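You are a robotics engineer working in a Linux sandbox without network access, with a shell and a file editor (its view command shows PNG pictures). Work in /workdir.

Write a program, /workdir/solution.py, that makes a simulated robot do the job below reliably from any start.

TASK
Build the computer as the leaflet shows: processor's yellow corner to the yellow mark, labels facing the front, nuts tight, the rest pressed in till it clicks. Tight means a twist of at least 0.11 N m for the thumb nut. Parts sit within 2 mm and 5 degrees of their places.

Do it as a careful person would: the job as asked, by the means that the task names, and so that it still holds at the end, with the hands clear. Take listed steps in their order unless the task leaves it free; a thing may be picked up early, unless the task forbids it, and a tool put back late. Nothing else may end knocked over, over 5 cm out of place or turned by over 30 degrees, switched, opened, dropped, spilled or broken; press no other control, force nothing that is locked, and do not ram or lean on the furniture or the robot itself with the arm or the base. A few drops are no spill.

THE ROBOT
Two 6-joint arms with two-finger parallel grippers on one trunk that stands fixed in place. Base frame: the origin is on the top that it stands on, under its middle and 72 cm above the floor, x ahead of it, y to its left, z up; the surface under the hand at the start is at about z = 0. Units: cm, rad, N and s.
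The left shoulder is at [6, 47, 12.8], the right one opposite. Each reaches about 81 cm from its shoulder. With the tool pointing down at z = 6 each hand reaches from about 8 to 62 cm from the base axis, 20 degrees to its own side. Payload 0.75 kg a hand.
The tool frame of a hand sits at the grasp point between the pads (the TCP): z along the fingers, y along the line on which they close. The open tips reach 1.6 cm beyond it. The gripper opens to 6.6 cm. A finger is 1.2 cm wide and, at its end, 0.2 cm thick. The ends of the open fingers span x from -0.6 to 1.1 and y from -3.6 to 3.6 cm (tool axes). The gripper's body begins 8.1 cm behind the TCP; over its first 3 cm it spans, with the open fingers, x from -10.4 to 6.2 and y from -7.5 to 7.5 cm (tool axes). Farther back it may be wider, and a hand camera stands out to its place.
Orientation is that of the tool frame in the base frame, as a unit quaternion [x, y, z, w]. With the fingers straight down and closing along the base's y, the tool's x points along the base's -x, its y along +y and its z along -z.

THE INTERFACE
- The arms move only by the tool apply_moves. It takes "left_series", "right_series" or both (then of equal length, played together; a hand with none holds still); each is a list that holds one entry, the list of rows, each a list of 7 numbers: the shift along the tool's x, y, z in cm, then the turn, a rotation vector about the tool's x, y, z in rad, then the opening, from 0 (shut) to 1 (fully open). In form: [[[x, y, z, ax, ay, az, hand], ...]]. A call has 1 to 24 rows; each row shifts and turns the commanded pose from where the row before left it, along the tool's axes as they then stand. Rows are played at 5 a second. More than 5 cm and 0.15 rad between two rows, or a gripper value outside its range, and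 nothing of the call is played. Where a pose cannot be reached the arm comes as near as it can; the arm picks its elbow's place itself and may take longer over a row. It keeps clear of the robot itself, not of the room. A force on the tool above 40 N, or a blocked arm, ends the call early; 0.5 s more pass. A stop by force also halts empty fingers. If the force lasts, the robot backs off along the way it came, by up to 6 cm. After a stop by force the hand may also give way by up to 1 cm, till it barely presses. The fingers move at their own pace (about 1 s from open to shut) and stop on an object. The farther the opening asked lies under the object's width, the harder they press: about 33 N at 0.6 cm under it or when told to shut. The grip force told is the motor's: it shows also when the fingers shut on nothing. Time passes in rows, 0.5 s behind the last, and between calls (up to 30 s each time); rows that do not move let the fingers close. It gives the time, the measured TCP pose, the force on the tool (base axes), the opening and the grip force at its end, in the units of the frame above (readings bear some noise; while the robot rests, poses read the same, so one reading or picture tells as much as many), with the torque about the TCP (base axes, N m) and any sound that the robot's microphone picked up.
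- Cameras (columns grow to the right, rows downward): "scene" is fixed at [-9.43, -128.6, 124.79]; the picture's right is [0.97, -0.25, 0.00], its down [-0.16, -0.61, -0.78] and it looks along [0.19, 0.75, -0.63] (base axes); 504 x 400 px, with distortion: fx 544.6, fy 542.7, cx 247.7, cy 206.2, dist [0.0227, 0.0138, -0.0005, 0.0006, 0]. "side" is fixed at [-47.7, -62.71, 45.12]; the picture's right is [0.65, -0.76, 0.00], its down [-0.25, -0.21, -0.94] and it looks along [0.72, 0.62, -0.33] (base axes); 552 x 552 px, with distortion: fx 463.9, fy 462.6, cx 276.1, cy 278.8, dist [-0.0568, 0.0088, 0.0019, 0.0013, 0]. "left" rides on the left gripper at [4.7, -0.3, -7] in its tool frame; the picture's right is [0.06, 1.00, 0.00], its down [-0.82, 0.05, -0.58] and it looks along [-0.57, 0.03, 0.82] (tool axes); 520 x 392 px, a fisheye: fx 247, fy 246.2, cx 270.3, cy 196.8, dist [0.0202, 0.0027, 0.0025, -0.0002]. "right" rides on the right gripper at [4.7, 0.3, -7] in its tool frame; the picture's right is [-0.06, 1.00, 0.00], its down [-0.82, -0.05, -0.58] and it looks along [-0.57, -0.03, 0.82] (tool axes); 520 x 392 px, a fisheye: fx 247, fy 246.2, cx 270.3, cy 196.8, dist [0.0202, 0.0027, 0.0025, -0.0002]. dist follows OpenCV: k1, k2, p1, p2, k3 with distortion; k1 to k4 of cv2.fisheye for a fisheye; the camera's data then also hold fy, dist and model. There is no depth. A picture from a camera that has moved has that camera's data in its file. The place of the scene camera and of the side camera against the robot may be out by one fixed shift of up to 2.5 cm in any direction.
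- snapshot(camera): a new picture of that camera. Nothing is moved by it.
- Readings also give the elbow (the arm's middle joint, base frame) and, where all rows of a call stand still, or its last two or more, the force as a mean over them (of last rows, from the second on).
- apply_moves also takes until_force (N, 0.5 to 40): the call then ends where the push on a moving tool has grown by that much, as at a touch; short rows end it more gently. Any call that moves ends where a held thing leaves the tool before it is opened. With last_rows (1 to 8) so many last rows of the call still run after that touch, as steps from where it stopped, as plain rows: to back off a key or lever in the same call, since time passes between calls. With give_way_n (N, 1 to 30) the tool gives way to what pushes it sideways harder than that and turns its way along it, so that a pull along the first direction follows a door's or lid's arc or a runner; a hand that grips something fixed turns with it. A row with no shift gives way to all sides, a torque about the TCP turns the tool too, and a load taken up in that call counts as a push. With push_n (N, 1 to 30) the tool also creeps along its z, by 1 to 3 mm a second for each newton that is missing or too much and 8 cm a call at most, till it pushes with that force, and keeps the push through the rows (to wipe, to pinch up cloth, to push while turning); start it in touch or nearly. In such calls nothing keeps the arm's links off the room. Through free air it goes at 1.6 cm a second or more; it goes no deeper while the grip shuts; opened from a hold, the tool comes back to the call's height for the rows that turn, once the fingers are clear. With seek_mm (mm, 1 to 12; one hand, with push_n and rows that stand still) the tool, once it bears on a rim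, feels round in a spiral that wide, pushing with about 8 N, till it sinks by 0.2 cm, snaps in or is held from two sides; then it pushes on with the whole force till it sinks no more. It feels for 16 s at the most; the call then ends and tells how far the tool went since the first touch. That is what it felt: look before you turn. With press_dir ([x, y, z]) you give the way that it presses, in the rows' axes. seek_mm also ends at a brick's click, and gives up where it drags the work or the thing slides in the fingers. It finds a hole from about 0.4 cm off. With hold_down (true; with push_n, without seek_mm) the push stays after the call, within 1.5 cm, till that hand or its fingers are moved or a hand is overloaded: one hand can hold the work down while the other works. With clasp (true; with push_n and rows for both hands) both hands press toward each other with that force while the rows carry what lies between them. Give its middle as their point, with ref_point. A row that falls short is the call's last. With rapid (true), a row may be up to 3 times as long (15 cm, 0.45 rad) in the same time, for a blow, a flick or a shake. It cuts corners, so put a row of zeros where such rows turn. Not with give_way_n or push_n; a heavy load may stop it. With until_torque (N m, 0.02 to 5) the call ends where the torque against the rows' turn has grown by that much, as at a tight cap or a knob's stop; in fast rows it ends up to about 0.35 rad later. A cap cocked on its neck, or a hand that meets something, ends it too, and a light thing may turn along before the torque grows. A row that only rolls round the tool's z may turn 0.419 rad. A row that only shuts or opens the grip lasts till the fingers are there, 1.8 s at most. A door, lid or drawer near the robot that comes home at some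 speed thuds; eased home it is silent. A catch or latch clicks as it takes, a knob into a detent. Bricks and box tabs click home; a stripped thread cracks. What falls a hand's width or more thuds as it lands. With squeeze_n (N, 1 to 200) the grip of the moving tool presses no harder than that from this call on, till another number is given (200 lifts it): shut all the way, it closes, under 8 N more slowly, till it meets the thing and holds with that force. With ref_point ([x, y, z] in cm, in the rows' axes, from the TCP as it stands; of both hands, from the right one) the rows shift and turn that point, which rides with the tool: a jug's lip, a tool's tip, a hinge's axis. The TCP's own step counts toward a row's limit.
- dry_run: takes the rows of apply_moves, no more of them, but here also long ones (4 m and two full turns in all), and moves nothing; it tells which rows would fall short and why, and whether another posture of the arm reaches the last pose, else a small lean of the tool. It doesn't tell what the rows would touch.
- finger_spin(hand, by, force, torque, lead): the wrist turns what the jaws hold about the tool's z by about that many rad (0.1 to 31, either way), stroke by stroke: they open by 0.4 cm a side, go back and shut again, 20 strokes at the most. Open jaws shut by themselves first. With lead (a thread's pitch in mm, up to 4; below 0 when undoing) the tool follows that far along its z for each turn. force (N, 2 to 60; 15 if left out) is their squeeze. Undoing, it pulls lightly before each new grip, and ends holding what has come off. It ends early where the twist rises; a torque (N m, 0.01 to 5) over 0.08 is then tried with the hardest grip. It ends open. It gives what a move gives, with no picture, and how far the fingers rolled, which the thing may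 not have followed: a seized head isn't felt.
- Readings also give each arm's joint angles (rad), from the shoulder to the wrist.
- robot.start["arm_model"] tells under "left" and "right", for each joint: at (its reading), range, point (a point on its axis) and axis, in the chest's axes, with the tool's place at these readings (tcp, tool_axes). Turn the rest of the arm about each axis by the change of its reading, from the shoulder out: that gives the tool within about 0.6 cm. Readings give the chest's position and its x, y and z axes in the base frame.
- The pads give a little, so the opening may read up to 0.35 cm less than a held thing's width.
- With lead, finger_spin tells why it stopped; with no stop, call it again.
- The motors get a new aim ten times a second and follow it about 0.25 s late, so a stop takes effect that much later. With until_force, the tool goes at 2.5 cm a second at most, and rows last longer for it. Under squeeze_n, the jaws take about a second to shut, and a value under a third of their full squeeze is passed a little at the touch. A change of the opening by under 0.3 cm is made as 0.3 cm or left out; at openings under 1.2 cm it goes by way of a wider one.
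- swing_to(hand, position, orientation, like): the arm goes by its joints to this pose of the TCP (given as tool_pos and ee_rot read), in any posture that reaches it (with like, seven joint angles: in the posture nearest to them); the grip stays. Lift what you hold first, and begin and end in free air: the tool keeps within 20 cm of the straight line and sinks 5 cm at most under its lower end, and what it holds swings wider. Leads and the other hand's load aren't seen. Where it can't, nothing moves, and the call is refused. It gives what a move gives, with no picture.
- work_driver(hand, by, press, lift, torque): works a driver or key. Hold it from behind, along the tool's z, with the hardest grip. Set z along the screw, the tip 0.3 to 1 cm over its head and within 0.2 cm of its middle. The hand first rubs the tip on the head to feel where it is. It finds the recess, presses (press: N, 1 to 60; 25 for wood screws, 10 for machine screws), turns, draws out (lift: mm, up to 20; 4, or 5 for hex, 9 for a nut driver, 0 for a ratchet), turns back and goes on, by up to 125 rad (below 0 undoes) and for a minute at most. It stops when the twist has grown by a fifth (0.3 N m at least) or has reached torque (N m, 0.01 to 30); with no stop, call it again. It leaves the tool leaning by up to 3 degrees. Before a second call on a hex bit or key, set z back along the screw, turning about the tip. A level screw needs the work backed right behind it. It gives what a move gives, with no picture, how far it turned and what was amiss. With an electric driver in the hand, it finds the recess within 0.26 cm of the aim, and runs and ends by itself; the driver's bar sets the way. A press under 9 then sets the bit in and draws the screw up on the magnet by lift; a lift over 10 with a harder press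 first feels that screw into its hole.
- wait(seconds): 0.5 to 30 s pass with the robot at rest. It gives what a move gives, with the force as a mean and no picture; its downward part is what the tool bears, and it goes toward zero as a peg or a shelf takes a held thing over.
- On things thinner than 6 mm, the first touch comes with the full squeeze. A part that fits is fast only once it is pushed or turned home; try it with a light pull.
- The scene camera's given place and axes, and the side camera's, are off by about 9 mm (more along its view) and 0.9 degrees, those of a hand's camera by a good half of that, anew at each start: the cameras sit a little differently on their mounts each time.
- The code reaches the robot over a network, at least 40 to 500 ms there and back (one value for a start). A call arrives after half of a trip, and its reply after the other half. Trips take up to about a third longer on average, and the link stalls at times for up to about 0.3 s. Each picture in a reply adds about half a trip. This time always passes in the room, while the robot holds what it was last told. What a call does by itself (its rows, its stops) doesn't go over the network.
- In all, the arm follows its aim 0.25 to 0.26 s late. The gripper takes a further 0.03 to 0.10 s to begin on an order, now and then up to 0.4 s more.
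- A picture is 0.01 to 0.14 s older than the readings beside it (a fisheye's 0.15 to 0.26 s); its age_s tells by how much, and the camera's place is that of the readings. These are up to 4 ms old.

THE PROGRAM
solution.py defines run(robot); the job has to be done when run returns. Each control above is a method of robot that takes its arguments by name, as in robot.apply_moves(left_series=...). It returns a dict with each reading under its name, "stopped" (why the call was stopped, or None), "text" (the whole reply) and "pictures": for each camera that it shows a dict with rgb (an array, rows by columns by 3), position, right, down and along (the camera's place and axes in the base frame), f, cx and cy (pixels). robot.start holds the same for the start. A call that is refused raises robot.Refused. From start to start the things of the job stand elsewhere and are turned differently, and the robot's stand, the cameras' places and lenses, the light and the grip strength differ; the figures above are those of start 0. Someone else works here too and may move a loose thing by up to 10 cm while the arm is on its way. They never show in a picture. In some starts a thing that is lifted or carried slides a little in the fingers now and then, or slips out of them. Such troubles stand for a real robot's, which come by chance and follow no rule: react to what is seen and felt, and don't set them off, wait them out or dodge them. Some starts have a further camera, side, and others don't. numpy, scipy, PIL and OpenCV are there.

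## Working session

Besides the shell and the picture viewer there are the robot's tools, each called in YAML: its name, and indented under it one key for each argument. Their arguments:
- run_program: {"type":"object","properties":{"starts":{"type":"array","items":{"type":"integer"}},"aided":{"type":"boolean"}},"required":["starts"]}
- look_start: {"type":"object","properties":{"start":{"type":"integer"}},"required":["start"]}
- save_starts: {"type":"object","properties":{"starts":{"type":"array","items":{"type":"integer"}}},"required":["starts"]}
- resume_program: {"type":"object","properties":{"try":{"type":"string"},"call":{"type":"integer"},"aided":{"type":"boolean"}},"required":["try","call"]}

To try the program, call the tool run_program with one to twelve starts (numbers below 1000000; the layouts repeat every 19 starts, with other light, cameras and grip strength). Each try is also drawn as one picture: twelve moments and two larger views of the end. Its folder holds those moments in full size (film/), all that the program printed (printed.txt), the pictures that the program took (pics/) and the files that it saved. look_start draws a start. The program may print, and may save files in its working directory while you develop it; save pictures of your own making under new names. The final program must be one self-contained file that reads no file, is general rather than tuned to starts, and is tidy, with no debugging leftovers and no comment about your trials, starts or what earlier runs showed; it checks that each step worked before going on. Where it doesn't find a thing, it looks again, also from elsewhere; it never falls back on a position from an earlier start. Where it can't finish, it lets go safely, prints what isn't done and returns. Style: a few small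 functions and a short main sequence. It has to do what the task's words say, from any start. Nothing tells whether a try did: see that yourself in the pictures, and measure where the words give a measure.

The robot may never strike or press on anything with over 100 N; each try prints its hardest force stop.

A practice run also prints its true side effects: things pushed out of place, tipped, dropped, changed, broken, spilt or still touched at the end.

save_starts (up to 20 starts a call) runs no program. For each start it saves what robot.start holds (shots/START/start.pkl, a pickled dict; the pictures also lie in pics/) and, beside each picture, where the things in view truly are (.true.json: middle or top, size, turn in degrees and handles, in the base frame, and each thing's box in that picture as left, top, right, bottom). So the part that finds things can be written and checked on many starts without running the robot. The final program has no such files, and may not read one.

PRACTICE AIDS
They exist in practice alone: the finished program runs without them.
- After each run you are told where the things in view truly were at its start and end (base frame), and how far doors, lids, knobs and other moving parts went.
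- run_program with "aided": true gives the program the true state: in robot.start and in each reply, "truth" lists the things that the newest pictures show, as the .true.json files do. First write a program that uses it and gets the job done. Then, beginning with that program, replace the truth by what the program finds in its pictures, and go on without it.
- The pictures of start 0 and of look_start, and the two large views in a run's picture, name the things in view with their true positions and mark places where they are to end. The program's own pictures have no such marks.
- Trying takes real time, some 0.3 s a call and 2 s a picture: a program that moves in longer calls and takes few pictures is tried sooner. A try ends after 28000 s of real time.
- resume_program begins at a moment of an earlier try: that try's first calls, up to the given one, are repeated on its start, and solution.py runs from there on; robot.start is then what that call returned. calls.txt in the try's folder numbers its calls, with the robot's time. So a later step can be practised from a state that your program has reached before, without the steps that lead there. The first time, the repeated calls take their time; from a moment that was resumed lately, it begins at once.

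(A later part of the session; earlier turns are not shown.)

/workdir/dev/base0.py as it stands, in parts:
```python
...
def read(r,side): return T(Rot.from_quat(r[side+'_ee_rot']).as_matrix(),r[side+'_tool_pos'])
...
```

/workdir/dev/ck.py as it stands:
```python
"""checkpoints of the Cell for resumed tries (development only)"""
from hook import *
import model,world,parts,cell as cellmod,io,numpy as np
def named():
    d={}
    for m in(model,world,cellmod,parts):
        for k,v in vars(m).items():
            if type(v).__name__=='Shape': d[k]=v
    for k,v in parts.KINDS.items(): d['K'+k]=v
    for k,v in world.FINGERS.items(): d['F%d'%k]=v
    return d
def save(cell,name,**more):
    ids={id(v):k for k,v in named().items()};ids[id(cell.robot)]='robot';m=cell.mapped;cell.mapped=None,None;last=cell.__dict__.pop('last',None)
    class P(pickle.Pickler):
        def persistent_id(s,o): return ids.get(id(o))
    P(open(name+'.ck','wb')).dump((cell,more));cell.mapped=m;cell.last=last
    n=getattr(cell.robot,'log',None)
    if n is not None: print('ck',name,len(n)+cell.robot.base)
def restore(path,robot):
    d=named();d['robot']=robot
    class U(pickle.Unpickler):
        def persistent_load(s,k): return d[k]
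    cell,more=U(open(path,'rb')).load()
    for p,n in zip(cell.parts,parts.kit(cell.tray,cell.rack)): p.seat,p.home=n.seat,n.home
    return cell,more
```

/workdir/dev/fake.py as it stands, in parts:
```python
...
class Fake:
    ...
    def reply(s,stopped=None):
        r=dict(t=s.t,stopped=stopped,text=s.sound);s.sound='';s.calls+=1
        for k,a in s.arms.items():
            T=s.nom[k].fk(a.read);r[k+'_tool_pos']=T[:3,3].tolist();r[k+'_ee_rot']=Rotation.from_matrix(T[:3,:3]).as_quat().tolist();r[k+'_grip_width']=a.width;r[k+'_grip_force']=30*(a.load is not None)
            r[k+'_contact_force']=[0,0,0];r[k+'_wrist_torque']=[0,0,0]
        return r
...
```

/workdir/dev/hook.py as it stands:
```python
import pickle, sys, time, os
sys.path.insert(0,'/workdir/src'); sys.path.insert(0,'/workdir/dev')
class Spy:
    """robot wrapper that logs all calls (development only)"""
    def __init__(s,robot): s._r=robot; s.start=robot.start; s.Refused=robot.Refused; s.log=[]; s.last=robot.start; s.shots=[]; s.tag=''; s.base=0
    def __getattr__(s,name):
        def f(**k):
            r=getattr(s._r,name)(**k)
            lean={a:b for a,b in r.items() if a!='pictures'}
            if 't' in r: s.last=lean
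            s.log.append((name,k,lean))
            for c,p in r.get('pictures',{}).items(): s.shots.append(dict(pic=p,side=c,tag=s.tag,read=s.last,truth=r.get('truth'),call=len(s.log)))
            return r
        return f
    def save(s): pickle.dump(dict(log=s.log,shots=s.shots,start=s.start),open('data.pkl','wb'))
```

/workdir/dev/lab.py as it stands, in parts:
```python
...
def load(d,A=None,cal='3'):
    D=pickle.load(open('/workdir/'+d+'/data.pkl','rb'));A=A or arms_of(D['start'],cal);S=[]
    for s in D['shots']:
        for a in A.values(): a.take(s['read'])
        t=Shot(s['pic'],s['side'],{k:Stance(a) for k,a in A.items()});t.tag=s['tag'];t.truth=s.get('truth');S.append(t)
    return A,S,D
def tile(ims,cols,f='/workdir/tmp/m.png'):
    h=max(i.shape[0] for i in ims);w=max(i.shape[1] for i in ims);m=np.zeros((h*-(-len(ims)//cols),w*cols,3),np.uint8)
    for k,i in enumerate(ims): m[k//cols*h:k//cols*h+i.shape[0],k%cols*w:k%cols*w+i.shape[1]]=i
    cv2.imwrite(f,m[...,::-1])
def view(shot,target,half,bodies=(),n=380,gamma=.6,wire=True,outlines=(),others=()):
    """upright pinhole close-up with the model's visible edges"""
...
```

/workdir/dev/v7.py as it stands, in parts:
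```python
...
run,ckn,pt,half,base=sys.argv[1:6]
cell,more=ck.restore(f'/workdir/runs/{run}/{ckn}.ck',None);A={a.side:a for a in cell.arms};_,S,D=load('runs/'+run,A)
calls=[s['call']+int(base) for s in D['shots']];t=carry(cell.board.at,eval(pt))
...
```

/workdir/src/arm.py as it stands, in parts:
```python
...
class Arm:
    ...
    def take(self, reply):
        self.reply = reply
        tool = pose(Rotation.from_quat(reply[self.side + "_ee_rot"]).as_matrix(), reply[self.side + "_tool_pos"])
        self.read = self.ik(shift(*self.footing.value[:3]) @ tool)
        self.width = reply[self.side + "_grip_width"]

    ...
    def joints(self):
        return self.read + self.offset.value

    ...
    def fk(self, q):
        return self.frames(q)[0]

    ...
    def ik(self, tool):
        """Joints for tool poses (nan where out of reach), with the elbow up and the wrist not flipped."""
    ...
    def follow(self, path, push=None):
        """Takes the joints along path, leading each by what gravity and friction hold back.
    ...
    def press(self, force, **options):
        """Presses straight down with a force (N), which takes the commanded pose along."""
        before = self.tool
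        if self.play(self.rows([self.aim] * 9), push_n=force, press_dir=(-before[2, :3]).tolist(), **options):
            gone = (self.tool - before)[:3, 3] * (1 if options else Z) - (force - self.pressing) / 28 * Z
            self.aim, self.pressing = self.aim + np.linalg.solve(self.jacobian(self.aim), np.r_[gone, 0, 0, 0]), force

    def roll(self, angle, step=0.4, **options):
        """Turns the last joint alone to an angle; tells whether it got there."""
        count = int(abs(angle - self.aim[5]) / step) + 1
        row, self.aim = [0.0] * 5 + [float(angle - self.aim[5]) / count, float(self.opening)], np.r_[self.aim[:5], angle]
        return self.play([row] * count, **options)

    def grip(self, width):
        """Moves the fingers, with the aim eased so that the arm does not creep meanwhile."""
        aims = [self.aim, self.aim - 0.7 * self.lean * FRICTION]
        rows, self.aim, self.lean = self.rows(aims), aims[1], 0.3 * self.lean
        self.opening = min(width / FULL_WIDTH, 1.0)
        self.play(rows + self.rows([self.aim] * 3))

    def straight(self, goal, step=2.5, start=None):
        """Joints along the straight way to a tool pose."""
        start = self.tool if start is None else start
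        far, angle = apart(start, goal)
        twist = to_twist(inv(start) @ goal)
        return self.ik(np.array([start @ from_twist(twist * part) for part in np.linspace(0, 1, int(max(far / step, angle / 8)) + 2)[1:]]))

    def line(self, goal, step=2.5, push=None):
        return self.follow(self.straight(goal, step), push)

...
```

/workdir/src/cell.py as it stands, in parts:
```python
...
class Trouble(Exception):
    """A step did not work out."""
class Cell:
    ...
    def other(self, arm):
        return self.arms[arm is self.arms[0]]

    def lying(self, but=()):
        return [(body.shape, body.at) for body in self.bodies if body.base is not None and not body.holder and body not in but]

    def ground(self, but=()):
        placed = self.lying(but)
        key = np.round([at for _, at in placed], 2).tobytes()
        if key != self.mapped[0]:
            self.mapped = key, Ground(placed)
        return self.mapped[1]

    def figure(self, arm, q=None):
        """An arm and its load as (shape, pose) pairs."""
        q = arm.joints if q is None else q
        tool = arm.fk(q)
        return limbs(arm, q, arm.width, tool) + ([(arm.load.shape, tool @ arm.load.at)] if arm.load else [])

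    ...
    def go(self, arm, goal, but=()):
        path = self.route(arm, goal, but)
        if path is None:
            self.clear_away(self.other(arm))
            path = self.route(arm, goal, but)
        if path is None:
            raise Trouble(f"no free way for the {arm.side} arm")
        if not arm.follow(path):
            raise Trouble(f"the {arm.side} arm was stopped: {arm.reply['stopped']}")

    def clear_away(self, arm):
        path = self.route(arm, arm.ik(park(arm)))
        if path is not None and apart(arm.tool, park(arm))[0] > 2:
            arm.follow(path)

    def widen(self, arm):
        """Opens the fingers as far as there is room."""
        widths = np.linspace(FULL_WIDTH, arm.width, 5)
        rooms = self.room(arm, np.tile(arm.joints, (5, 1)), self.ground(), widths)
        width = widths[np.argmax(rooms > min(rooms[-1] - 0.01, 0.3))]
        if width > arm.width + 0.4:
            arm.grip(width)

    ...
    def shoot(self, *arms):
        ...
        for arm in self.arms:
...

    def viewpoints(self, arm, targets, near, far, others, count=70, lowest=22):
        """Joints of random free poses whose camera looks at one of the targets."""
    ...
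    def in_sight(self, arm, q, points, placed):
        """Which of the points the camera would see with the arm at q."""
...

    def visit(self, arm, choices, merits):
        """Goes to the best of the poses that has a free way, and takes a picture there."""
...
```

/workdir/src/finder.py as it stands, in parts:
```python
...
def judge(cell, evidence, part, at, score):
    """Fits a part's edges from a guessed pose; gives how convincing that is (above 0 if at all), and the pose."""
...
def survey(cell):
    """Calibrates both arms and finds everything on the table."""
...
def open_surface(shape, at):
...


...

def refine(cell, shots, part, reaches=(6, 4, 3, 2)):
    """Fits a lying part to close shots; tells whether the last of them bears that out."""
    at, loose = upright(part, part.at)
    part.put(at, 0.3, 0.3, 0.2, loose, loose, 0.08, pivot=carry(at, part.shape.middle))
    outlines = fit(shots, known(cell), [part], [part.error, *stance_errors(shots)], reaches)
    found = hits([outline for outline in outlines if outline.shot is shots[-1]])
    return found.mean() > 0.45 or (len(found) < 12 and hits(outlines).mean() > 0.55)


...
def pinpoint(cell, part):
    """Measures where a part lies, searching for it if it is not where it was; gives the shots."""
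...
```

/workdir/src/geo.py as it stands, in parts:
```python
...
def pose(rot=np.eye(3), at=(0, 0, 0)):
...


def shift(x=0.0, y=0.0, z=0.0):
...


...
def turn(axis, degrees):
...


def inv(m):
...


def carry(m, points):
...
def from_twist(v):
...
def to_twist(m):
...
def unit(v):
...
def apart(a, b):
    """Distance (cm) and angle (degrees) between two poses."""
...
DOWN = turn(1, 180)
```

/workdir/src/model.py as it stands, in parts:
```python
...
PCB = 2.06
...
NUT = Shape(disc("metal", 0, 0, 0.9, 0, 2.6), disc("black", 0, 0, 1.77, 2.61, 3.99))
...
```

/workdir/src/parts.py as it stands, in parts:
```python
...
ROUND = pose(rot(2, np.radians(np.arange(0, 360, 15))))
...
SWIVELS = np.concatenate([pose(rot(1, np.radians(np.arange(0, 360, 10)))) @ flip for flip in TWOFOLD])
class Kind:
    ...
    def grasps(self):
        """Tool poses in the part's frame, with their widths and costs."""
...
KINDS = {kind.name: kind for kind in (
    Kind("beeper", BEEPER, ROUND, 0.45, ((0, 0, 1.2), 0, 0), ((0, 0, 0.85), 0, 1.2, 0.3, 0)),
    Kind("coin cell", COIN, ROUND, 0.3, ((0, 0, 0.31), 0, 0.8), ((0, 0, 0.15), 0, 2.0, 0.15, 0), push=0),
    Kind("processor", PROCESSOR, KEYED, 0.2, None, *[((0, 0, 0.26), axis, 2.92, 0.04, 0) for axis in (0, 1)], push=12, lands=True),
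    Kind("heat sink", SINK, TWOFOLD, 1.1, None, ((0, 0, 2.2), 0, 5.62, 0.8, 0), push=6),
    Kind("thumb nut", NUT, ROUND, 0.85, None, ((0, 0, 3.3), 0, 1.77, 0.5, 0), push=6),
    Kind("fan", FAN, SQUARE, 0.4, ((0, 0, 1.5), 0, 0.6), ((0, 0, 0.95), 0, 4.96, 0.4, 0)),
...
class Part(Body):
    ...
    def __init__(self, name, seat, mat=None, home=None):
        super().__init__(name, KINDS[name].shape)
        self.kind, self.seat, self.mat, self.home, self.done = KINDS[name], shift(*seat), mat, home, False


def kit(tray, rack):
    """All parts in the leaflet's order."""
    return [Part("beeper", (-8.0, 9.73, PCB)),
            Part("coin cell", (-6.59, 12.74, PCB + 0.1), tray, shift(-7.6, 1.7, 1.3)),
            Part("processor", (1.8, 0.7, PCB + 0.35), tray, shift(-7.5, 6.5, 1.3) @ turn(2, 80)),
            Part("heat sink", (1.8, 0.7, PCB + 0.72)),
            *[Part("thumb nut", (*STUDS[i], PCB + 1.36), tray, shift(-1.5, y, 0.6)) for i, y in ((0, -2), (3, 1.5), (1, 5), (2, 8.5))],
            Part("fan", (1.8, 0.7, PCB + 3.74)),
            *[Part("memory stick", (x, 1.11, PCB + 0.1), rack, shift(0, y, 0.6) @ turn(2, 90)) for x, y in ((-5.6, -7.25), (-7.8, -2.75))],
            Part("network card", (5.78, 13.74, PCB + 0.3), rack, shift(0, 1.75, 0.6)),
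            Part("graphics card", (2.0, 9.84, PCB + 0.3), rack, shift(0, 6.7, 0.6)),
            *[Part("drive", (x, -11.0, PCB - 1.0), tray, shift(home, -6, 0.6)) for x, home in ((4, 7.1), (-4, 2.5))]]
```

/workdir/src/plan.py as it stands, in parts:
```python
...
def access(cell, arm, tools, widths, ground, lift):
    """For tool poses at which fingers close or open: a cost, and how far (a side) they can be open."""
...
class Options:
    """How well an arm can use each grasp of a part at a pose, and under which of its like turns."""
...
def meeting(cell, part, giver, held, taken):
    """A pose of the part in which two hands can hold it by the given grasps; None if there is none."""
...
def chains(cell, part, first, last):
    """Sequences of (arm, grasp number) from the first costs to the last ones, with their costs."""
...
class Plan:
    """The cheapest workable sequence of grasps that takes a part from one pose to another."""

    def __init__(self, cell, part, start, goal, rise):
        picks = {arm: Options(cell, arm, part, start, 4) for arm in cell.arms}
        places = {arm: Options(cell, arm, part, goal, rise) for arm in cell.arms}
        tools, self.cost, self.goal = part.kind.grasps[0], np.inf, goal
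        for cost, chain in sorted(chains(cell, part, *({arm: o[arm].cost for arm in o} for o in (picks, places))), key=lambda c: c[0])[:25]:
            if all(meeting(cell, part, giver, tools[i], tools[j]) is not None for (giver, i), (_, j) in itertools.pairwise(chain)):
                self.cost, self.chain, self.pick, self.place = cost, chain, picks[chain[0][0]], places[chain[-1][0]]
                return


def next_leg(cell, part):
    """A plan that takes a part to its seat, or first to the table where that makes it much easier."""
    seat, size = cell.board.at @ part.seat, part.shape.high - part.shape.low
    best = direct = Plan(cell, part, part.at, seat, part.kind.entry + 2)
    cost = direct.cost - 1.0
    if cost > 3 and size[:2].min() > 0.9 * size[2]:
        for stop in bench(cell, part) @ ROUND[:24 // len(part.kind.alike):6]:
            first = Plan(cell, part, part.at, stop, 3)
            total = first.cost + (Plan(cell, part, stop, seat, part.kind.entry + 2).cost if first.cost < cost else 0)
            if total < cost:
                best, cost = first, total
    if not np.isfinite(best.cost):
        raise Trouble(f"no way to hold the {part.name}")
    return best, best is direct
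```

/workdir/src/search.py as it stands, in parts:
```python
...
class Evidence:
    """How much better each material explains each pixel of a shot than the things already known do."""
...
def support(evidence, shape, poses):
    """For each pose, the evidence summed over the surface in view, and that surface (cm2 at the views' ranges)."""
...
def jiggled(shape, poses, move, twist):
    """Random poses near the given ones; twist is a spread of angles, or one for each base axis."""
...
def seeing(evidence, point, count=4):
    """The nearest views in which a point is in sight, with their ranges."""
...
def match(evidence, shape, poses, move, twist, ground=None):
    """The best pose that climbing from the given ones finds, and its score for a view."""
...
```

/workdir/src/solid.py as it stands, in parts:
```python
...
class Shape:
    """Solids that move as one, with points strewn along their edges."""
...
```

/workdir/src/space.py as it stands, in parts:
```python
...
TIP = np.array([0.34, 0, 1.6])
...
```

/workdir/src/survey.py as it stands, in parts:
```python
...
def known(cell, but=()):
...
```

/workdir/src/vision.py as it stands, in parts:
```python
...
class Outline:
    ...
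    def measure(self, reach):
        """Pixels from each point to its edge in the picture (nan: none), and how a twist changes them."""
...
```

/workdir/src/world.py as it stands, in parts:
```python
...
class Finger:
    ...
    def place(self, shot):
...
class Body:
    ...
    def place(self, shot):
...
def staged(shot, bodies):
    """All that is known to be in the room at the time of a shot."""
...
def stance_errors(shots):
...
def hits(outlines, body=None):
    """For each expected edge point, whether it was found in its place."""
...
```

```bash
cd /workdir
python - <<'E'
s=open('src/plan.py').read()
s=s.replace('''        picks = {arm: Options(cell, arm, part, start, 4) for arm in cell.arms}
        places = {arm: Options(cell, arm, part, goal, rise) for arm in cell.arms}
        tools, self.cost, self.goal = part.kind.grasps[0], np.inf, goal
        for cost, chain in sorted(chains(cell, part, *({arm: o[arm].cost for arm in o} for o in (picks, places))), key=lambda c: c[0])[:25]:
            if all(meeting(cell, part, giver, tools[i], tools[j]) is not None for (giver, i), (_, j) in itertools.pairwise(chain)):
                self.cost, self.chain, self.pick, self.place = cost, chain, picks[chain[0][0]], places[chain[-1][0]]
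                return
''','''        tools, self.cost = part.kind.grasps[0], np.inf
        picks = {arm: Options(cell, arm, part, start, 4) for arm in cell.arms if start is not None}
        places = {arm: Options(cell, arm, part, goal, rise) for arm in cell.arms}
        first = {arm: picks[arm].cost if picks else np.where((np.arange(len(tools)) == part.grasp) & (arm is part.holder), 0, np.inf) for arm in cell.arms}
        for cost, chain in sorted(chains(cell, part, first, {arm: places[arm].cost for arm in cell.arms}), key=lambda c: c[0])[:25]:
            if all(meeting(cell, part, giver, tools[i], tools[j]) is not None for (giver, i), (_, j) in itertools.pairwise(chain)):
                (taker, _), (placer, last) = chain[0], chain[-1]
                self.cost, self.chain, self.pick, self.goal, self.gap = cost, chain, picks.get(taker), places[placer].at[last], places[placer].gap[last]
                return
''')
s=s.replace("that takes a part from one pose to another.","that takes a part from one pose (None: from the hand) to another.")
s=s.replace('''    best = direct = Plan(cell, part, part.at, seat,''','''    start = None if part.holder else part.at
    best = direct = Plan(cell, part, start, seat,''')
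s=s.replace("first = Plan(cell, part, part.at, stop, 3)","first = Plan(cell, part, start, stop, 3)")
open('src/plan.py','w').write(s)

s=open('src/parts.py').read()
s=s.replace("self.kind, self.seat, self.mat, self.home, self.done = KINDS[name], shift(*seat), mat, home, False","self.kind, self.seat, self.mat, self.home, self.grasp = KINDS[name], shift(*seat), mat, home, None")
s=s.replace("PCB + 1.36), tray","PCB + 1.33), tray").replace("NUT, ROUND, 0.85","NUT, ROUND, 0.87")
open('src/parts.py','w').write(s)

s=open('src/finder.py').read()
s=s.replace('''    outlines = fit(shots, known(cell), [part], [part.error, *stance_errors(shots)], reaches)
    found = hits([outline for outline in outlines if outline.shot is shots[-1]])
    return found.mean() > 0.45 or (len(found) < 12 and hits(outlines).mean() > 0.55)
''','''    outlines = measure(cell, shots, part, reaches)
    found = hits([outline for outline in outlines if outline.shot is shots[-1]], part)
    return found.mean() > 0.45 or (len(found) < 12 and hits(outlines, part).mean() > 0.55)
''')
s=s.replace('''def refine(''','''def measure(cell, shots, part, reaches):
    """Fits a part to close shots, and with it the board if it is near, which may have slid; gives the outlines."""
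    near = np.linalg.norm((part.place(shots[0])[0] - cell.board.at)[:3, 3]) < 19
    marks = [part] + [cell.board] * int(near)
    cell.board.put(cell.board.at, 0.2, 0.2, 1e-3, 1e-4, 1e-4, 0.01)
    outlines = fit(shots, known(cell), marks + cell.fingers.get(part.holder, []), [body.error for body in marks] + stance_errors(shots),
                   reaches, lambda body: 2.5 if body is part else 5)
    for arm in cell.arms:
        arm.trim = from_twist(shots[-1].stances[arm.side].error.value)
    cell.last = shots, outlines  # dbg
    return outlines


def refine(''')
s=s.replace("def refine(cell, shots, part, reaches=(6, 4, 3, 2)):","def refine(cell, shots, part, reaches=(8, 5, 3, 2)):")
open('src/finder.py','w').write(s)
E
cat > src/work.py <<'E'
from plan import *

note = print  # dbg


# ---------------------------------------------------------------- taking, passing and carrying parts

PAD = TIP - 0.4 * Z


def reach(arm, goal, step=2.5, exact=0.05):
    """Moves the tool straight to a pose, allowing for the error seen in the last pictures."""
    goal = goal @ inv(arm.trim)
    for attempt in range(7):
        path = arm.straight(goal, step)
        if not np.all(np.isfinite(path)) or not arm.follow(path):
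            raise Trouble(f"the {arm.side} arm did not get there: {arm.reply['stopped']}")
        far, angle = apart(arm.tool, goal)
        within = exact + 0.008 * attempt
        if far < 2 * within and angle < 15 * within and np.hypot(*(arm.tool - goal)[:2, 3]) < within:
            return


def hold(arm, part, at, loose=0.3):
    part.put(at, loose, 0.05, loose, 0.025, loose / 2, 0.025, holder=arm, pivot=PAD)
    arm.load = part


def held_at(part):
    return part.holder.tool @ part.holder.trim @ part.at


def close_on(arm, part, number, grasp):
    """Shuts the fingers on a part, which centres it between them; tells whether they hold it."""
    width, at = part.kind.grasps[1][number], held_at(part) if part.holder else part.at
    arm.grip(0)
    if not width - 0.5 < arm.width < width + 0.25:
        note('    width', arm.width)  # dbg
        arm.grip(arm.width + 1.2)
        return False
    hold(arm, part, from_twist(to_twist(inv(arm.tool @ arm.trim) @ at @ grasp) * (1, 0, 1, 0, 1, 0)) @ inv(grasp))
    part.grasp = number
    return True


def withdraw(arm):
    """Backs the open fingers off along their length, or upward where that is not possible."""
    tool = arm.tool @ arm.trim
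    for goal in (tool @ shift(z=-3.5), shift(z=3.5) @ tool, tool @ shift(z=-2)):
        if np.all(np.isfinite(arm.straight(goal))):
            return reach(arm, goal, 1.2, 1)


def let_go(arm, gap):
    """Opens the fingers by a gap a side and backs off; the part is taken to stay where it is."""
    part, at = arm.load, held_at(arm.load)
    arm.grip(arm.width + 0.15 + 2 * gap)
    arm.load = None
    part.put(at, 0.2, 0.05)
    withdraw(arm)


def pick(cell, arm, part, shots, number, options):
    """Takes a lying part by the numbered grasp and lifts it."""
    grasp, opening = part.kind.grasps[0][number], part.kind.grasps[1][number] + 2 * options.gap[number]
    aim, middle = options.at[number] @ grasp, carry(part.at, part.shape.middle)
    cell.clear_away(cell.other(arm))
    arm.grip(opening)
    cell.go(arm, arm.ik(aim @ shift(z=-3)))
    cell.widen(arm)
    part.put(options.at[number], 0.3, 0.05)
    if not refine(cell, shots + cell.shoot(arm), part) or np.linalg.norm(carry(part.at, part.shape.middle) - middle) > 0.6:
        raise Trouble(f"the {part.name} is not where it was")
    part.put(min(part.at @ part.kind.alike, key=lambda at: apart(at @ grasp, aim)[1]), 0.3, 0.05)
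    arm.grip(opening)
    reach(arm, part.at @ grasp @ shift(z=-1.2), 1.2, 0.12)
    reach(arm, part.at @ grasp, 1.5, 0.07)
    if part.kind.lands:
        arm.line(shift(z=-0.1) @ arm.tool, push=-3 * Z)
    if not close_on(arm, part, number, grasp):
        withdraw(arm)
        raise Trouble(f"the {part.name} was missed")
    reach(arm, shift(z=4) @ arm.tool @ arm.trim, 1.0, 1)


def measure_held(cell, part):
    """Measures how a part sits in the hand, in a picture from each hand, searching where it has slid."""
    arm, shots = part.holder, cell.shoot(*cell.arms)
    if arm.width < part.kind.grasps[1][part.grasp] - 0.5:
        raise Trouble(f"the {part.name} has slipped out")
    hold(arm, part, part.at)
    share = hits(measure(cell, shots, part, (12, 7, 4, 3, 2)), part).mean()
    if share < 0.45:
        first, evidence = part.at, [Evidence(shot, staged(shot, known(cell, [part]))) for shot in shots]
        tool = arm.tool @ arm.trim
        slides = [tool @ shift(*PAD + RANDOM.normal(size=3) * (0.5, 0, 0.5)) @ turn(1, RANDOM.normal() * 12) @ shift(*-PAD) @ part.base for _ in range(300)]
        off = to_twist(shift(*-PAD) @ inv(tool) @ match(evidence, part.shape, np.array(slides), 0.2, 0.04)[0] @ inv(part.base) @ shift(*PAD))
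        hold(arm, part, shift(*PAD) @ from_twist(off * (1, 0, 1, 0, 1, 0)) @ shift(*-PAD) @ part.base)
        second = hits(measure(cell, shots, part, (6, 4, 3, 2)), part).mean()
        note('    searched', round(share, 2), round(second, 2), off)  # dbg
        if second < share + 0.08:
            hold(arm, part, first)
        share = max(share, second)
    if share < 0.25:
        raise Trouble(f"the {part.name} is not seen in the hand")
    return share


def hand_over(cell, part, number):
    """Passes the held part to the other hand, which takes it by the numbered grasp."""
    giver, taker = part.holder, cell.other(part.holder)
    grasp, width = (column[number] for column in part.kind.grasps[:2])
    at = meeting(cell, part, giver, inv(part.at), grasp)
    if at is None:
        raise Trouble(f"no place to pass the {part.name} on")
    cell.clear_away(taker)
    cell.go(giver, giver.ik(at @ inv(part.at)))
    taker.grip(width + 2.4)
    cell.go(taker, taker.ik(held_at(part) @ grasp @ shift(z=-5)))
    for back, gap, exact in ((2.2, 1.2, 0.15), (0, 0.7, 0.1)):
        share = measure_held(cell, part)
        note('    passing', round(share, 2), carry(inv(part.at), TIP), to_twist(taker.trim)[:3])  # dbg
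        taker.grip(width + 2 * gap)
        reach(taker, held_at(part) @ grasp @ shift(z=-back), 1.2, exact)
    if not close_on(taker, part, number, grasp):
        withdraw(taker)
        raise Trouble(f"the {part.name} was missed in passing it on")
    giver.load = None
    giver.grip(giver.width + 1.4)
    withdraw(giver)


def set_down(cell, part, at, gap):
    """Stands the held part on the table."""
    arm, tool = part.holder, at @ inv(part.at)
    cell.go(arm, arm.ik(shift(z=2.5) @ tool))
    reach(arm, shift(z=0.7) @ tool, 1.2, 0.2)
    arm.line(tool, 0.4, -2 * Z)
    let_go(arm, gap)


# ---------------------------------------------------------------- fitting parts

def post_watcher(cell, arm, points, shunned):
    """Puts the other arm where its camera sees the points from the side, clear of this arm here and at the shunned joints."""
    watcher, middle = cell.other(arm), points.mean(0)
    others = cell.figure(arm) + cell.figure(arm, shunned)
    choices = np.concatenate([cell.viewpoints(watcher, middle[None], near, near + 8, others, 40, 15) for near in (13, 21)])
    share = np.array([cell.in_sight(watcher, q, points, cell.lying() + cell.figure(arm)[:5])[0].mean() for q in choices])
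    sights = middle - (watcher.fk(choices) @ watcher.mount)[:, :3, 3]
    crossing = np.linalg.norm(np.cross(unit(sights), unit(middle - (arm.tool @ arm.mount)[:3, 3])), axis=1)
    merits = 4 * share + 2 * crossing - 0.15 * np.linalg.norm(sights, axis=1) + 1.5 * unit(sights)[:, 2].clip(None, -0.45)
    cell.visit(watcher, choices, merits - 0.15 * np.abs(choices - watcher.joints).max(1))


def line_up(cell, part, seat):
    """Brings a held part right over its seat (in the board's frame), watched by both cameras."""
    arm, over = part.holder, lambda height: shift(z=part.kind.entry + height) @ cell.board.at @ seat @ inv(part.at)
    cell.go(arm, arm.ik(over(1.6)))
    points = np.r_[open_surface(part.shape, cell.board.at @ seat @ shift(z=part.kind.entry + 0.5)), open_surface(part.shape, cell.board.at @ seat)]
    post_watcher(cell, arm, points[points[:, 2] < np.median(points[:, 2]) + 1], arm.ik(over(-part.kind.entry)))
    for attempt in range(6):
        share = measure_held(cell, part)
        off = to_twist(inv(over(0.35) @ part.at) @ held_at(part))
        if attempt and np.hypot(*off[:2]) < 0.05 + 0.01 * attempt and np.linalg.norm(off[3:]) < 0.015 + 0.002 * attempt:
            break
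        reach(arm, over(0.35), 1.0)
    note('  lined', attempt, round(share, 2), off[:3], np.degrees(off[3:]).round(1), 'tip', carry(inv(part.at), TIP))  # dbg


def press_in(arm, forces):
    """Presses harder and harder until there is a click."""
    for force in forces:
        if not arm.clicked:
            arm.press(force)
            note(f"    {force}N {(carry(arm.tool @ arm.trim, TIP)[2] - PCB):.2f} {arm.reply[arm.side + '_contact_force'][2]:.0f}", 'CLICK' * arm.clicked, arm.reply['stopped'] or '', end='')  # dbg
    arm.follow([arm.joints], 0 * Z)


def insert(cell, part, seat):
    """Lowers a lined-up part into its socket and pushes it as far as the hold allows; tells whether it clicked."""
    arm, goal = part.holder, cell.board.at @ seat
    arm.clicked = False
    arm.line(shift(z=max(part.kind.entry - 0.55, 0)) @ goal @ inv(arm.trim @ part.at), 0.5, 0 * Z)
    note('    entered', (held_at(part) - goal)[:3, 3], end='')  # dbg
    press_in(arm, range(6, part.kind.push + 1, 6))
    note(' height', (held_at(part) - goal)[:3, 3])  # dbg
    if not arm.clicked and part.kind.entry > 0.5 and (held_at(part) - goal)[2, 3] > part.kind.entry - 0.17:
        reach(arm, shift(z=1.5) @ arm.tool @ arm.trim, 1.0, 1)
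        raise Trouble(f"the {part.name} did not go in")
    return arm.clicked


def deliver(cell, part, shots):
    """Takes a part to its seat, or one leg nearer to it; tells whether it has clicked home."""
    plan, final = next_leg(cell, part)
    note(part.name, ''.join(arm.side[0] for arm, _ in plan.chain), round(plan.cost, 1), 'tilt', round(np.degrees(np.arccos(-(plan.goal @ part.kind.grasps[0][plan.chain[-1][1]])[2, 2].clip(-1, 1)))), '' if final else 'relay')  # dbg
    if not part.holder:
        pick(cell, plan.chain[0][0], part, shots, plan.chain[0][1], plan.pick)
    for _, number in plan.chain[1:]:
        hand_over(cell, part, number)
    if not final:
        set_down(cell, part, plan.goal, plan.gap)
        return False
    seat = inv(cell.board.at) @ plan.goal
    line_up(cell, part, seat)
    mark(cell, 'over')  # dbg
    clicked = insert(cell, part, seat)
    let_go(part.holder, plan.gap)
    return clicked


def hover(cell, part, shots, tools, width):
    """Takes the better placed hand, open, to just above the best of some tool poses (part's frame); gives the arm and that pose."""
    poses = (part.at @ part.kind.alike)[:, None] @ tools
    poses = poses[poses[..., 2, 2] < -0.85]
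    costs = [access(cell, arm, poses, np.full(len(poses), width), cell.ground([part]), 3)[0] + 10 * (1 + poses[:, 2, 2]) for arm in cell.arms]
    side, number = np.unravel_index(np.argmin(costs), np.shape(costs))
    if not np.isfinite(costs[side][number]):
        raise Trouble(f"no way to get at the {part.name}")
    arm, middle = cell.arms[side], carry(part.at, part.shape.middle)
    cell.clear_away(cell.other(arm))
    cell.go(arm, arm.ik(shift(z=2.8) @ poses[number]))
    cell.widen(arm)
    seen = refine(cell, shots + cell.shoot(arm), part)
    moved = carry(part.at, part.shape.middle) - middle
    if not seen or np.linalg.norm(moved) > 0.4:
        raise Trouble(f"the {part.name} is not where it was")
    return arm, shift(*moved) @ poses[number]


def press_home(cell, part, shots):
    """Presses a part that lies in its socket with two fingertips; tells whether it clicked."""
    spot, axis, spread = part.kind.presser
    arm, aim = hover(cell, part, shots, pose(np.roll(np.eye(3), axis - 1, 0), spot + 0.4 * Z) @ SWIVELS @ shift(*-TIP), spread)
    arm.grip(spread)
    reach(arm, aim, 1.0, 0.1)
    arm.clicked = False
    arm.line(shift(z=-0.4) @ arm.tool, 0.5, 0 * Z)
    press_in(arm, range(6, 31, 6))
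    note(' pressed')  # dbg
    withdraw(arm)
    return arm.clicked


def twist_tight(arm):
    """Turns a seated nut on, slowly and with the middle of the pads; gives the greatest twist (N m) beyond the wrist's friction."""
    twists = []
    reach(arm, arm.tool @ arm.trim @ shift(x=-0.25), 1.0, 0.1)
    arm.roll(arm.aim[5] + 0.1, 0.05)
    idle = arm.twist()
    arm.grip(0)
    for _ in range(8):
        if len(twists) < 4 or twists[-1] > 0.07:
            arm.roll(arm.aim[5] + 0.03, 0.015)
            twists.append(arm.twist() - idle)
    note('    twists', round(idle, 2), np.array(twists), arm.width)  # dbg
    arm.grip(2.7)
    return np.sort(twists)[-2:].mean()


def tighten(cell, part, shots):
    """Takes a nut that stands on its stud from straight above and turns it, stroke by stroke; tells whether it is tight."""
    arm, aim = hover(cell, part, shots, (shift(z=4.45) @ DOWN @ shift(x=-0.08))[None], 1.77)
    arm.grip(2.7)
    reach(arm, shift(z=1.3) @ aim, 1.0, 0.12)
    reach(arm, aim, 1.0, 0.06)
    height, lowest = arm.tool[2, 3], arm.tool[2, 3] - (part.at - cell.board.at @ part.seat)[2, 3]
    for stroke in range(12):
        arm.roll(-2.85)
        arm.grip(0)
        if not 1.4 < arm.width < 2.0:
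            break
        height = max(height - 0.06, lowest)
        arm.line(shift(z=height - arm.tool[2, 3]) @ arm.tool, push=-1.5 * Z)
        free = arm.roll(2.85, until_torque=0.08)
        arm.follow([arm.joints], 0 * Z)
        note(f"    {stroke} {arm.read[5]:.1f} {arm.tool[2, 3] - height:.2f}", end='')  # dbg
        arm.grip(2.7)
        if not free:
            arm.roll(min(arm.aim[5], 2.0))
            break
    tight = twist_tight(arm) > 0.11 if arm.width > 2 else arm.grip(2.7)
    withdraw(arm)
    return tight


def offset(cell, part):
    """How a lying part is off its seat: sideways and upward (cm) and in angle (degrees)."""
    off = inv(cell.board.at @ part.seat) @ part.at
    angle = np.degrees(np.arccos(min(off[2, 2], 1))) if part.kind.alike is ROUND else min(apart(off, like)[1] for like in part.kind.alike)
    return np.hypot(*off[:2, 3]), off[2, 3], angle


def advance(cell, part):
    """Takes the next step with a part, by where it is; tells whether it is built in."""
    if part.holder:
        return deliver(cell, part, None)
    shots = pinpoint(cell, part)
    aside, up, angle = offset(cell, part)
    if aside < 3: note('  seen', np.array([aside, up, angle]))  # dbg
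    if part.kind.presser and aside < 0.35 and up < part.kind.entry + 0.25 and angle < 10:
        return press_home(cell, part, shots)
    if part.shape is NUT and aside < 0.35 and up < part.kind.entry - 0.15 and angle < 10:
        return tighten(cell, part, shots)
    return (aside < 0.15 and up < 0.1 and angle < 2.5) or deliver(cell, part, shots)


def recover(cell, part):
    """Brings the hands and what is known back into order after a step that failed."""
    arm = part.holder
    if arm and (arm.width < part.kind.grasps[1][part.grasp] - 0.5 or "left the tool" in (arm.reply["stopped"] or "")):
        part.put(shift(*held_at(part)[:2, 3]), 1)
        arm.load = None


def install(cell, part):
    """Builds one part in; from then on it counts as a piece of the board."""
    for _ in range(10):
        try:
            if advance(cell, part):
                at = part.seat @ min(part.kind.alike, key=lambda like: apart(cell.board.at @ part.seat @ like, part.at)[1])
                cell.board.shape, part.base = Shape(*cell.board.shape.solids, *[solid.moved(at) for solid in part.shape.solids]), None
                return
        except Trouble as trouble:
            print(f"{part.name}: trying again, as {trouble}")
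            mark(cell, 'trouble')  # dbg
            recover(cell, part)
    raise Trouble(f"the {part.name} could not be built in")
E
python - <<'E'
s=open('/workdir/src/work.py').read()
s=s.replace("note = print  # dbg","import builtins; note = print; mark = lambda cell, tag: builtins.MARK(cell, tag)  # dbg")
open('/workdir/src/work.py','w').write(s)
s=open('/workdir/src/arm.py').read()
s=s.replace('''    def grip(self, width):''','''    def twist(self):
        """The torque (N m) that the tool exerts about its own axis."""
        return -np.dot(self.reply[self.side + "_wrist_torque"], self.tool[:3, 2])

    def grip(self, width):''')
open('/workdir/src/arm.py','w').write(s)
s=open('/workdir/src/cell.py').read()
s=s.replace("        if not arm.follow(path):\n            raise Trouble(f\"the {arm.side} arm was stopped","        arm.trim = np.eye(4)\n        if not arm.follow(path):\n            raise Trouble(f\"the {arm.side} arm was stopped")
open('/workdir/src/cell.py','w').write(s)
E
cat > dev/ex.py <<'E'
from hook import *
from work import *
import ck,traceback,re,builtins
np.set_printoptions(linewidth=250,suppress=True,precision=2)
PLAIN=re.compile(r'^(t:|left|right|chest|stops so)')
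def extra(text): return ' '.join(l[:400] for l in text.split('\n') if l and not PLAIN.match(l))
CUR=[0];COUNT={}
def MARK(cell,tag):
    name=f'{tag}{CUR[0]}';COUNT[name]=COUNT.get(name,0)+1;ck.save(cell,name+'abcdefghijkl'[COUNT[name]-1].replace('a',''),last=getattr(cell,'last',None),part=cell.parts[CUR[0]])
builtins.MARK=MARK
def begin(robot,path=None,base=0):
    r=Spy(robot);r.base=base
    if path: 
        cell,more=ck.restore('/workdir/runs/'+path+'.ck',r)
        for a in cell.arms: a.take(robot.start);a.clicked=False;a.pressing=0
    else: cell=Cell(r);more={};print([p.name for p in survey(cell)]);ck.save(cell,'survey')
    return r,cell,more
def go(robot,path=None,base=0,ks=range(15),first=None):
    r,cell,more=begin(robot,path,base)
    try:
        if first: first(r,cell,more)
        for k in ks: CUR[0]=k;install(cell,cell.parts[k]);MARK(cell,'in')
    except Exception: traceback.print_exc(limit=-3,file=sys.stdout);MARK(cell,'end')
    finally: r.save()
E
sed -i "s/    if n is not None: print('ck',name,len(n)+cell.robot.base)/    if n is not None: open('ck.txt','a').write(f'{name} {len(n)+cell.robot.base}\\\\n')/" dev/ck.py; tail -9 dev/ck.py | head -3
cat > solution.py <<'E'
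import sys; sys.path.insert(0,'/workdir/dev')
from ex import *
def first(r,cell,more):
    for p in cell.parts[:4]:
        cell.board.shape,p.base=Shape(*cell.board.shape.solids,*[s.moved(p.seat) for s in p.shape.solids]),None
def run(robot): go(robot,'020_start14/in4',419,range(4,9),first)
E
```

```text
    n=getattr(cell.robot,'log',None)
    if n is not None: open('ck.txt','a').write(f'{name} {len(n)+cell.robot.base}\n')
def restore(path,robot):
```

resume_program:
  try: "020_start14"
  call: 419

```text
start 14: the program ran to its end; ended at 3015 s after 1049 calls; force stops 0; side effects: none; picture: runs/026_start14/film.png
truly, at the start (base frame, cm): processor middle [23.1, -21.8, 1.5], turned -1.0 degrees; heat sink middle [53.3, -38.7, 1.7], turned 47.0 degrees; thumb nut middle [28.7, -17.2, 1.5], turned 155.0 degrees; thumb nut middle [29.3, -22.3, 2.6], turned -81.0 degrees; thumb nut middle [29.8, -25.8, 2.6], turned -81.0 degrees; thumb nut middle [30.4, -29.2, 2.6], turned -81.0 degrees; cooling fan middle [25.5, -36.6, 1.4], turned -22.0 degrees; memory stick middle [30.1, 35.5, 2.3], turned 25.0 degrees; memory stick middle [32.0, 31.4, 2.3], turned 25.0 degrees; graphics card middle [25.9, 44.7, 4.1], turned -65.0 degrees; network card middle [28.5, 40.5, 3.7], turned -65.0 degrees; disk drive middle [34.9, -32.6, 5.6], turned -81.0 degrees; disk drive middle [39.5, -31.8, 5.6], turned -81.0 degrees; coin cell middle [23.8, -26.5, 1.5], turned -81.0 degrees; beeper middle [16.3, -2.4, 0.6], turned 178.0 degrees; mainboard frame middle [33.8, 4.0, 2.5], turned -90.0 degrees
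truly, at the end (base frame, cm): heat sink middle [35.7, 4.8, 4.4], turned 90.0 degrees; thumb nut middle [28.6, -17.3, 1.5], turned -116.0 degrees; thumb nut middle [29.3, -22.3, 2.6], turned -81.0 degrees; thumb nut middle [29.8, -25.7, 2.6], turned -81.0 degrees; thumb nut middle [38.6, -0.1, 5.8], turned -68.0 degrees; cooling fan middle [25.6, -36.5, 1.4], turned -22.0 degrees; memory stick middle [30.1, 35.5, 2.3], turned 25.0 degrees; memory stick middle [32.0, 31.4, 2.3], turned 25.0 degrees; graphics card middle [25.9, 44.7, 4.1], turned -65.0 degrees; network card middle [28.5, 40.5, 3.7], turned -65.0 degrees; disk drive middle [35.0, -32.5, 5.6], turned -81.0 degrees; disk drive middle [39.5, -31.8, 5.6], turned -81.0 degrees; coin cell middle [29.0, 18.3, 2.2], turned -85.0 degrees; beeper middle [25.8, 13.7, 2.6], turned -121.0 degrees; card holder middle [29.0, 38.0, 1.3], turned -65.0 degrees; parts holder middle [31.6, -27.0, 1.3], turned -81.0 degrees
thumb nut: trying again, as the thumb nut was not found
thumb nut: trying again, as the thumb nut was not found
thumb nut: trying again, as the thumb nut was not found
thumb nut: trying again, as the thumb nut was not found
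thumb nut: trying again, as the thumb nut was not found
thumb nut: trying again, as the thumb nut was not found
thumb nut: trying again, as the thumb nut could not be made out
Traceback (most recent call last):
  File "/workdir/src/finder.py", line 75, in find_parts
    merit, at = find_near(cell, evidence, part, part.mat.at @ part.home) if at_home else find_anywhere(cell, evidence, part)
                                                                                         ~~~~~~~~~~~~~^^^^^^^^^^^^^^^^^^^^^^
  File "/workdir/src/finder.py", line 65, in find_anywhere
    for point in points or seeds(evidence, part.shape, ground, 4 if size > 4 else 9) for tilt in (0, 0.2)]
                           ~~~~~^^^^^^^^^^^^^^^^^^^^^^^^^^^^^^^^^^^^^^^^^^^^^^^^^^^^
  File "/workdir/src/search.py", line 102, in seeds
    heat, found = (inner - 0.7 * outer) * np.where(ground.height(grid) < 0.7, 1, 0.5) * (inner > -0.3), []
                  ~~~~~~~~~~~~~~~~~~~~~~^~~~~~~~~~~~~~~~~~~~~~~~~~~~~~~~~~~~~~~~~~~~~
ValueError: operands could not be broadcast together with shapes (4,1) (205,336)
```

```bash
cd /workdir/dev; cat ../runs/026_start14/ck.txt | head -3; cat > t6.py <<'E'
from lab import *
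from work import *
import ck
np.set_printoptions(precision=2,suppress=True)
cell,more=ck.restore('/workdir/runs/020_start14/in4.ck',None)
for p in cell.parts[:4]: cell.board.shape,p.base=Shape(*cell.board.shape.solids,*[s.moved(p.seat) for s in p.shape.solids]),None
A={a.side:a for a in cell.arms};_,S,D=load('runs/026_start14',A);p=cell.parts[4];shots=S[:2];at=p.at
ev=[Evidence(s,staged(s,known(cell,[p]))) for s in shots];c=carry(at,p.shape.middle)
print(support(seeing(ev,c),p.shape,at[None]))
for i in range(3):
    b,sc=match(ev,p.shape,jiggled(p.shape,np.tile(at,(30,1,1)),.3,.05),.25,.05);m,a2=judge(cell,ev,p,b,sc);print(sc,m,(inv(at)@b)[:3,3],(inv(at)@a2)[:3,3])
p.put(at,.3,.05);o=measure(cell,shots,p,(8,5,3,2));print(hits(o,p).mean(),len(hits(o,p)))
ims=[view(s,c,4,[p,cell.board],380,outlines=[x for x in o if x.body is p]) for s in shots]+[view(s,c,4,[],380,wire=False) for s in shots];tile(ims,4)
E
python t6.py
```

```text
trouble4 607
trouble4b 751
trouble4c 908
(array([-0.2]), array([8.45]))
0.5585154905670648 -1.0836414623468666 [-0.42  0.5  -0.14] [-0.33  0.65 -0.17]
0.5580430558429165 -2.7639843404928204 [-0.09  0.11 -0.55] [-0.02  0.13 -0.55]
0.5512016036261393 0.14848590554340643 [-0.16  0.28  0.03] [-0.2   0.16  0.01]
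0.5652173913043478 23
```

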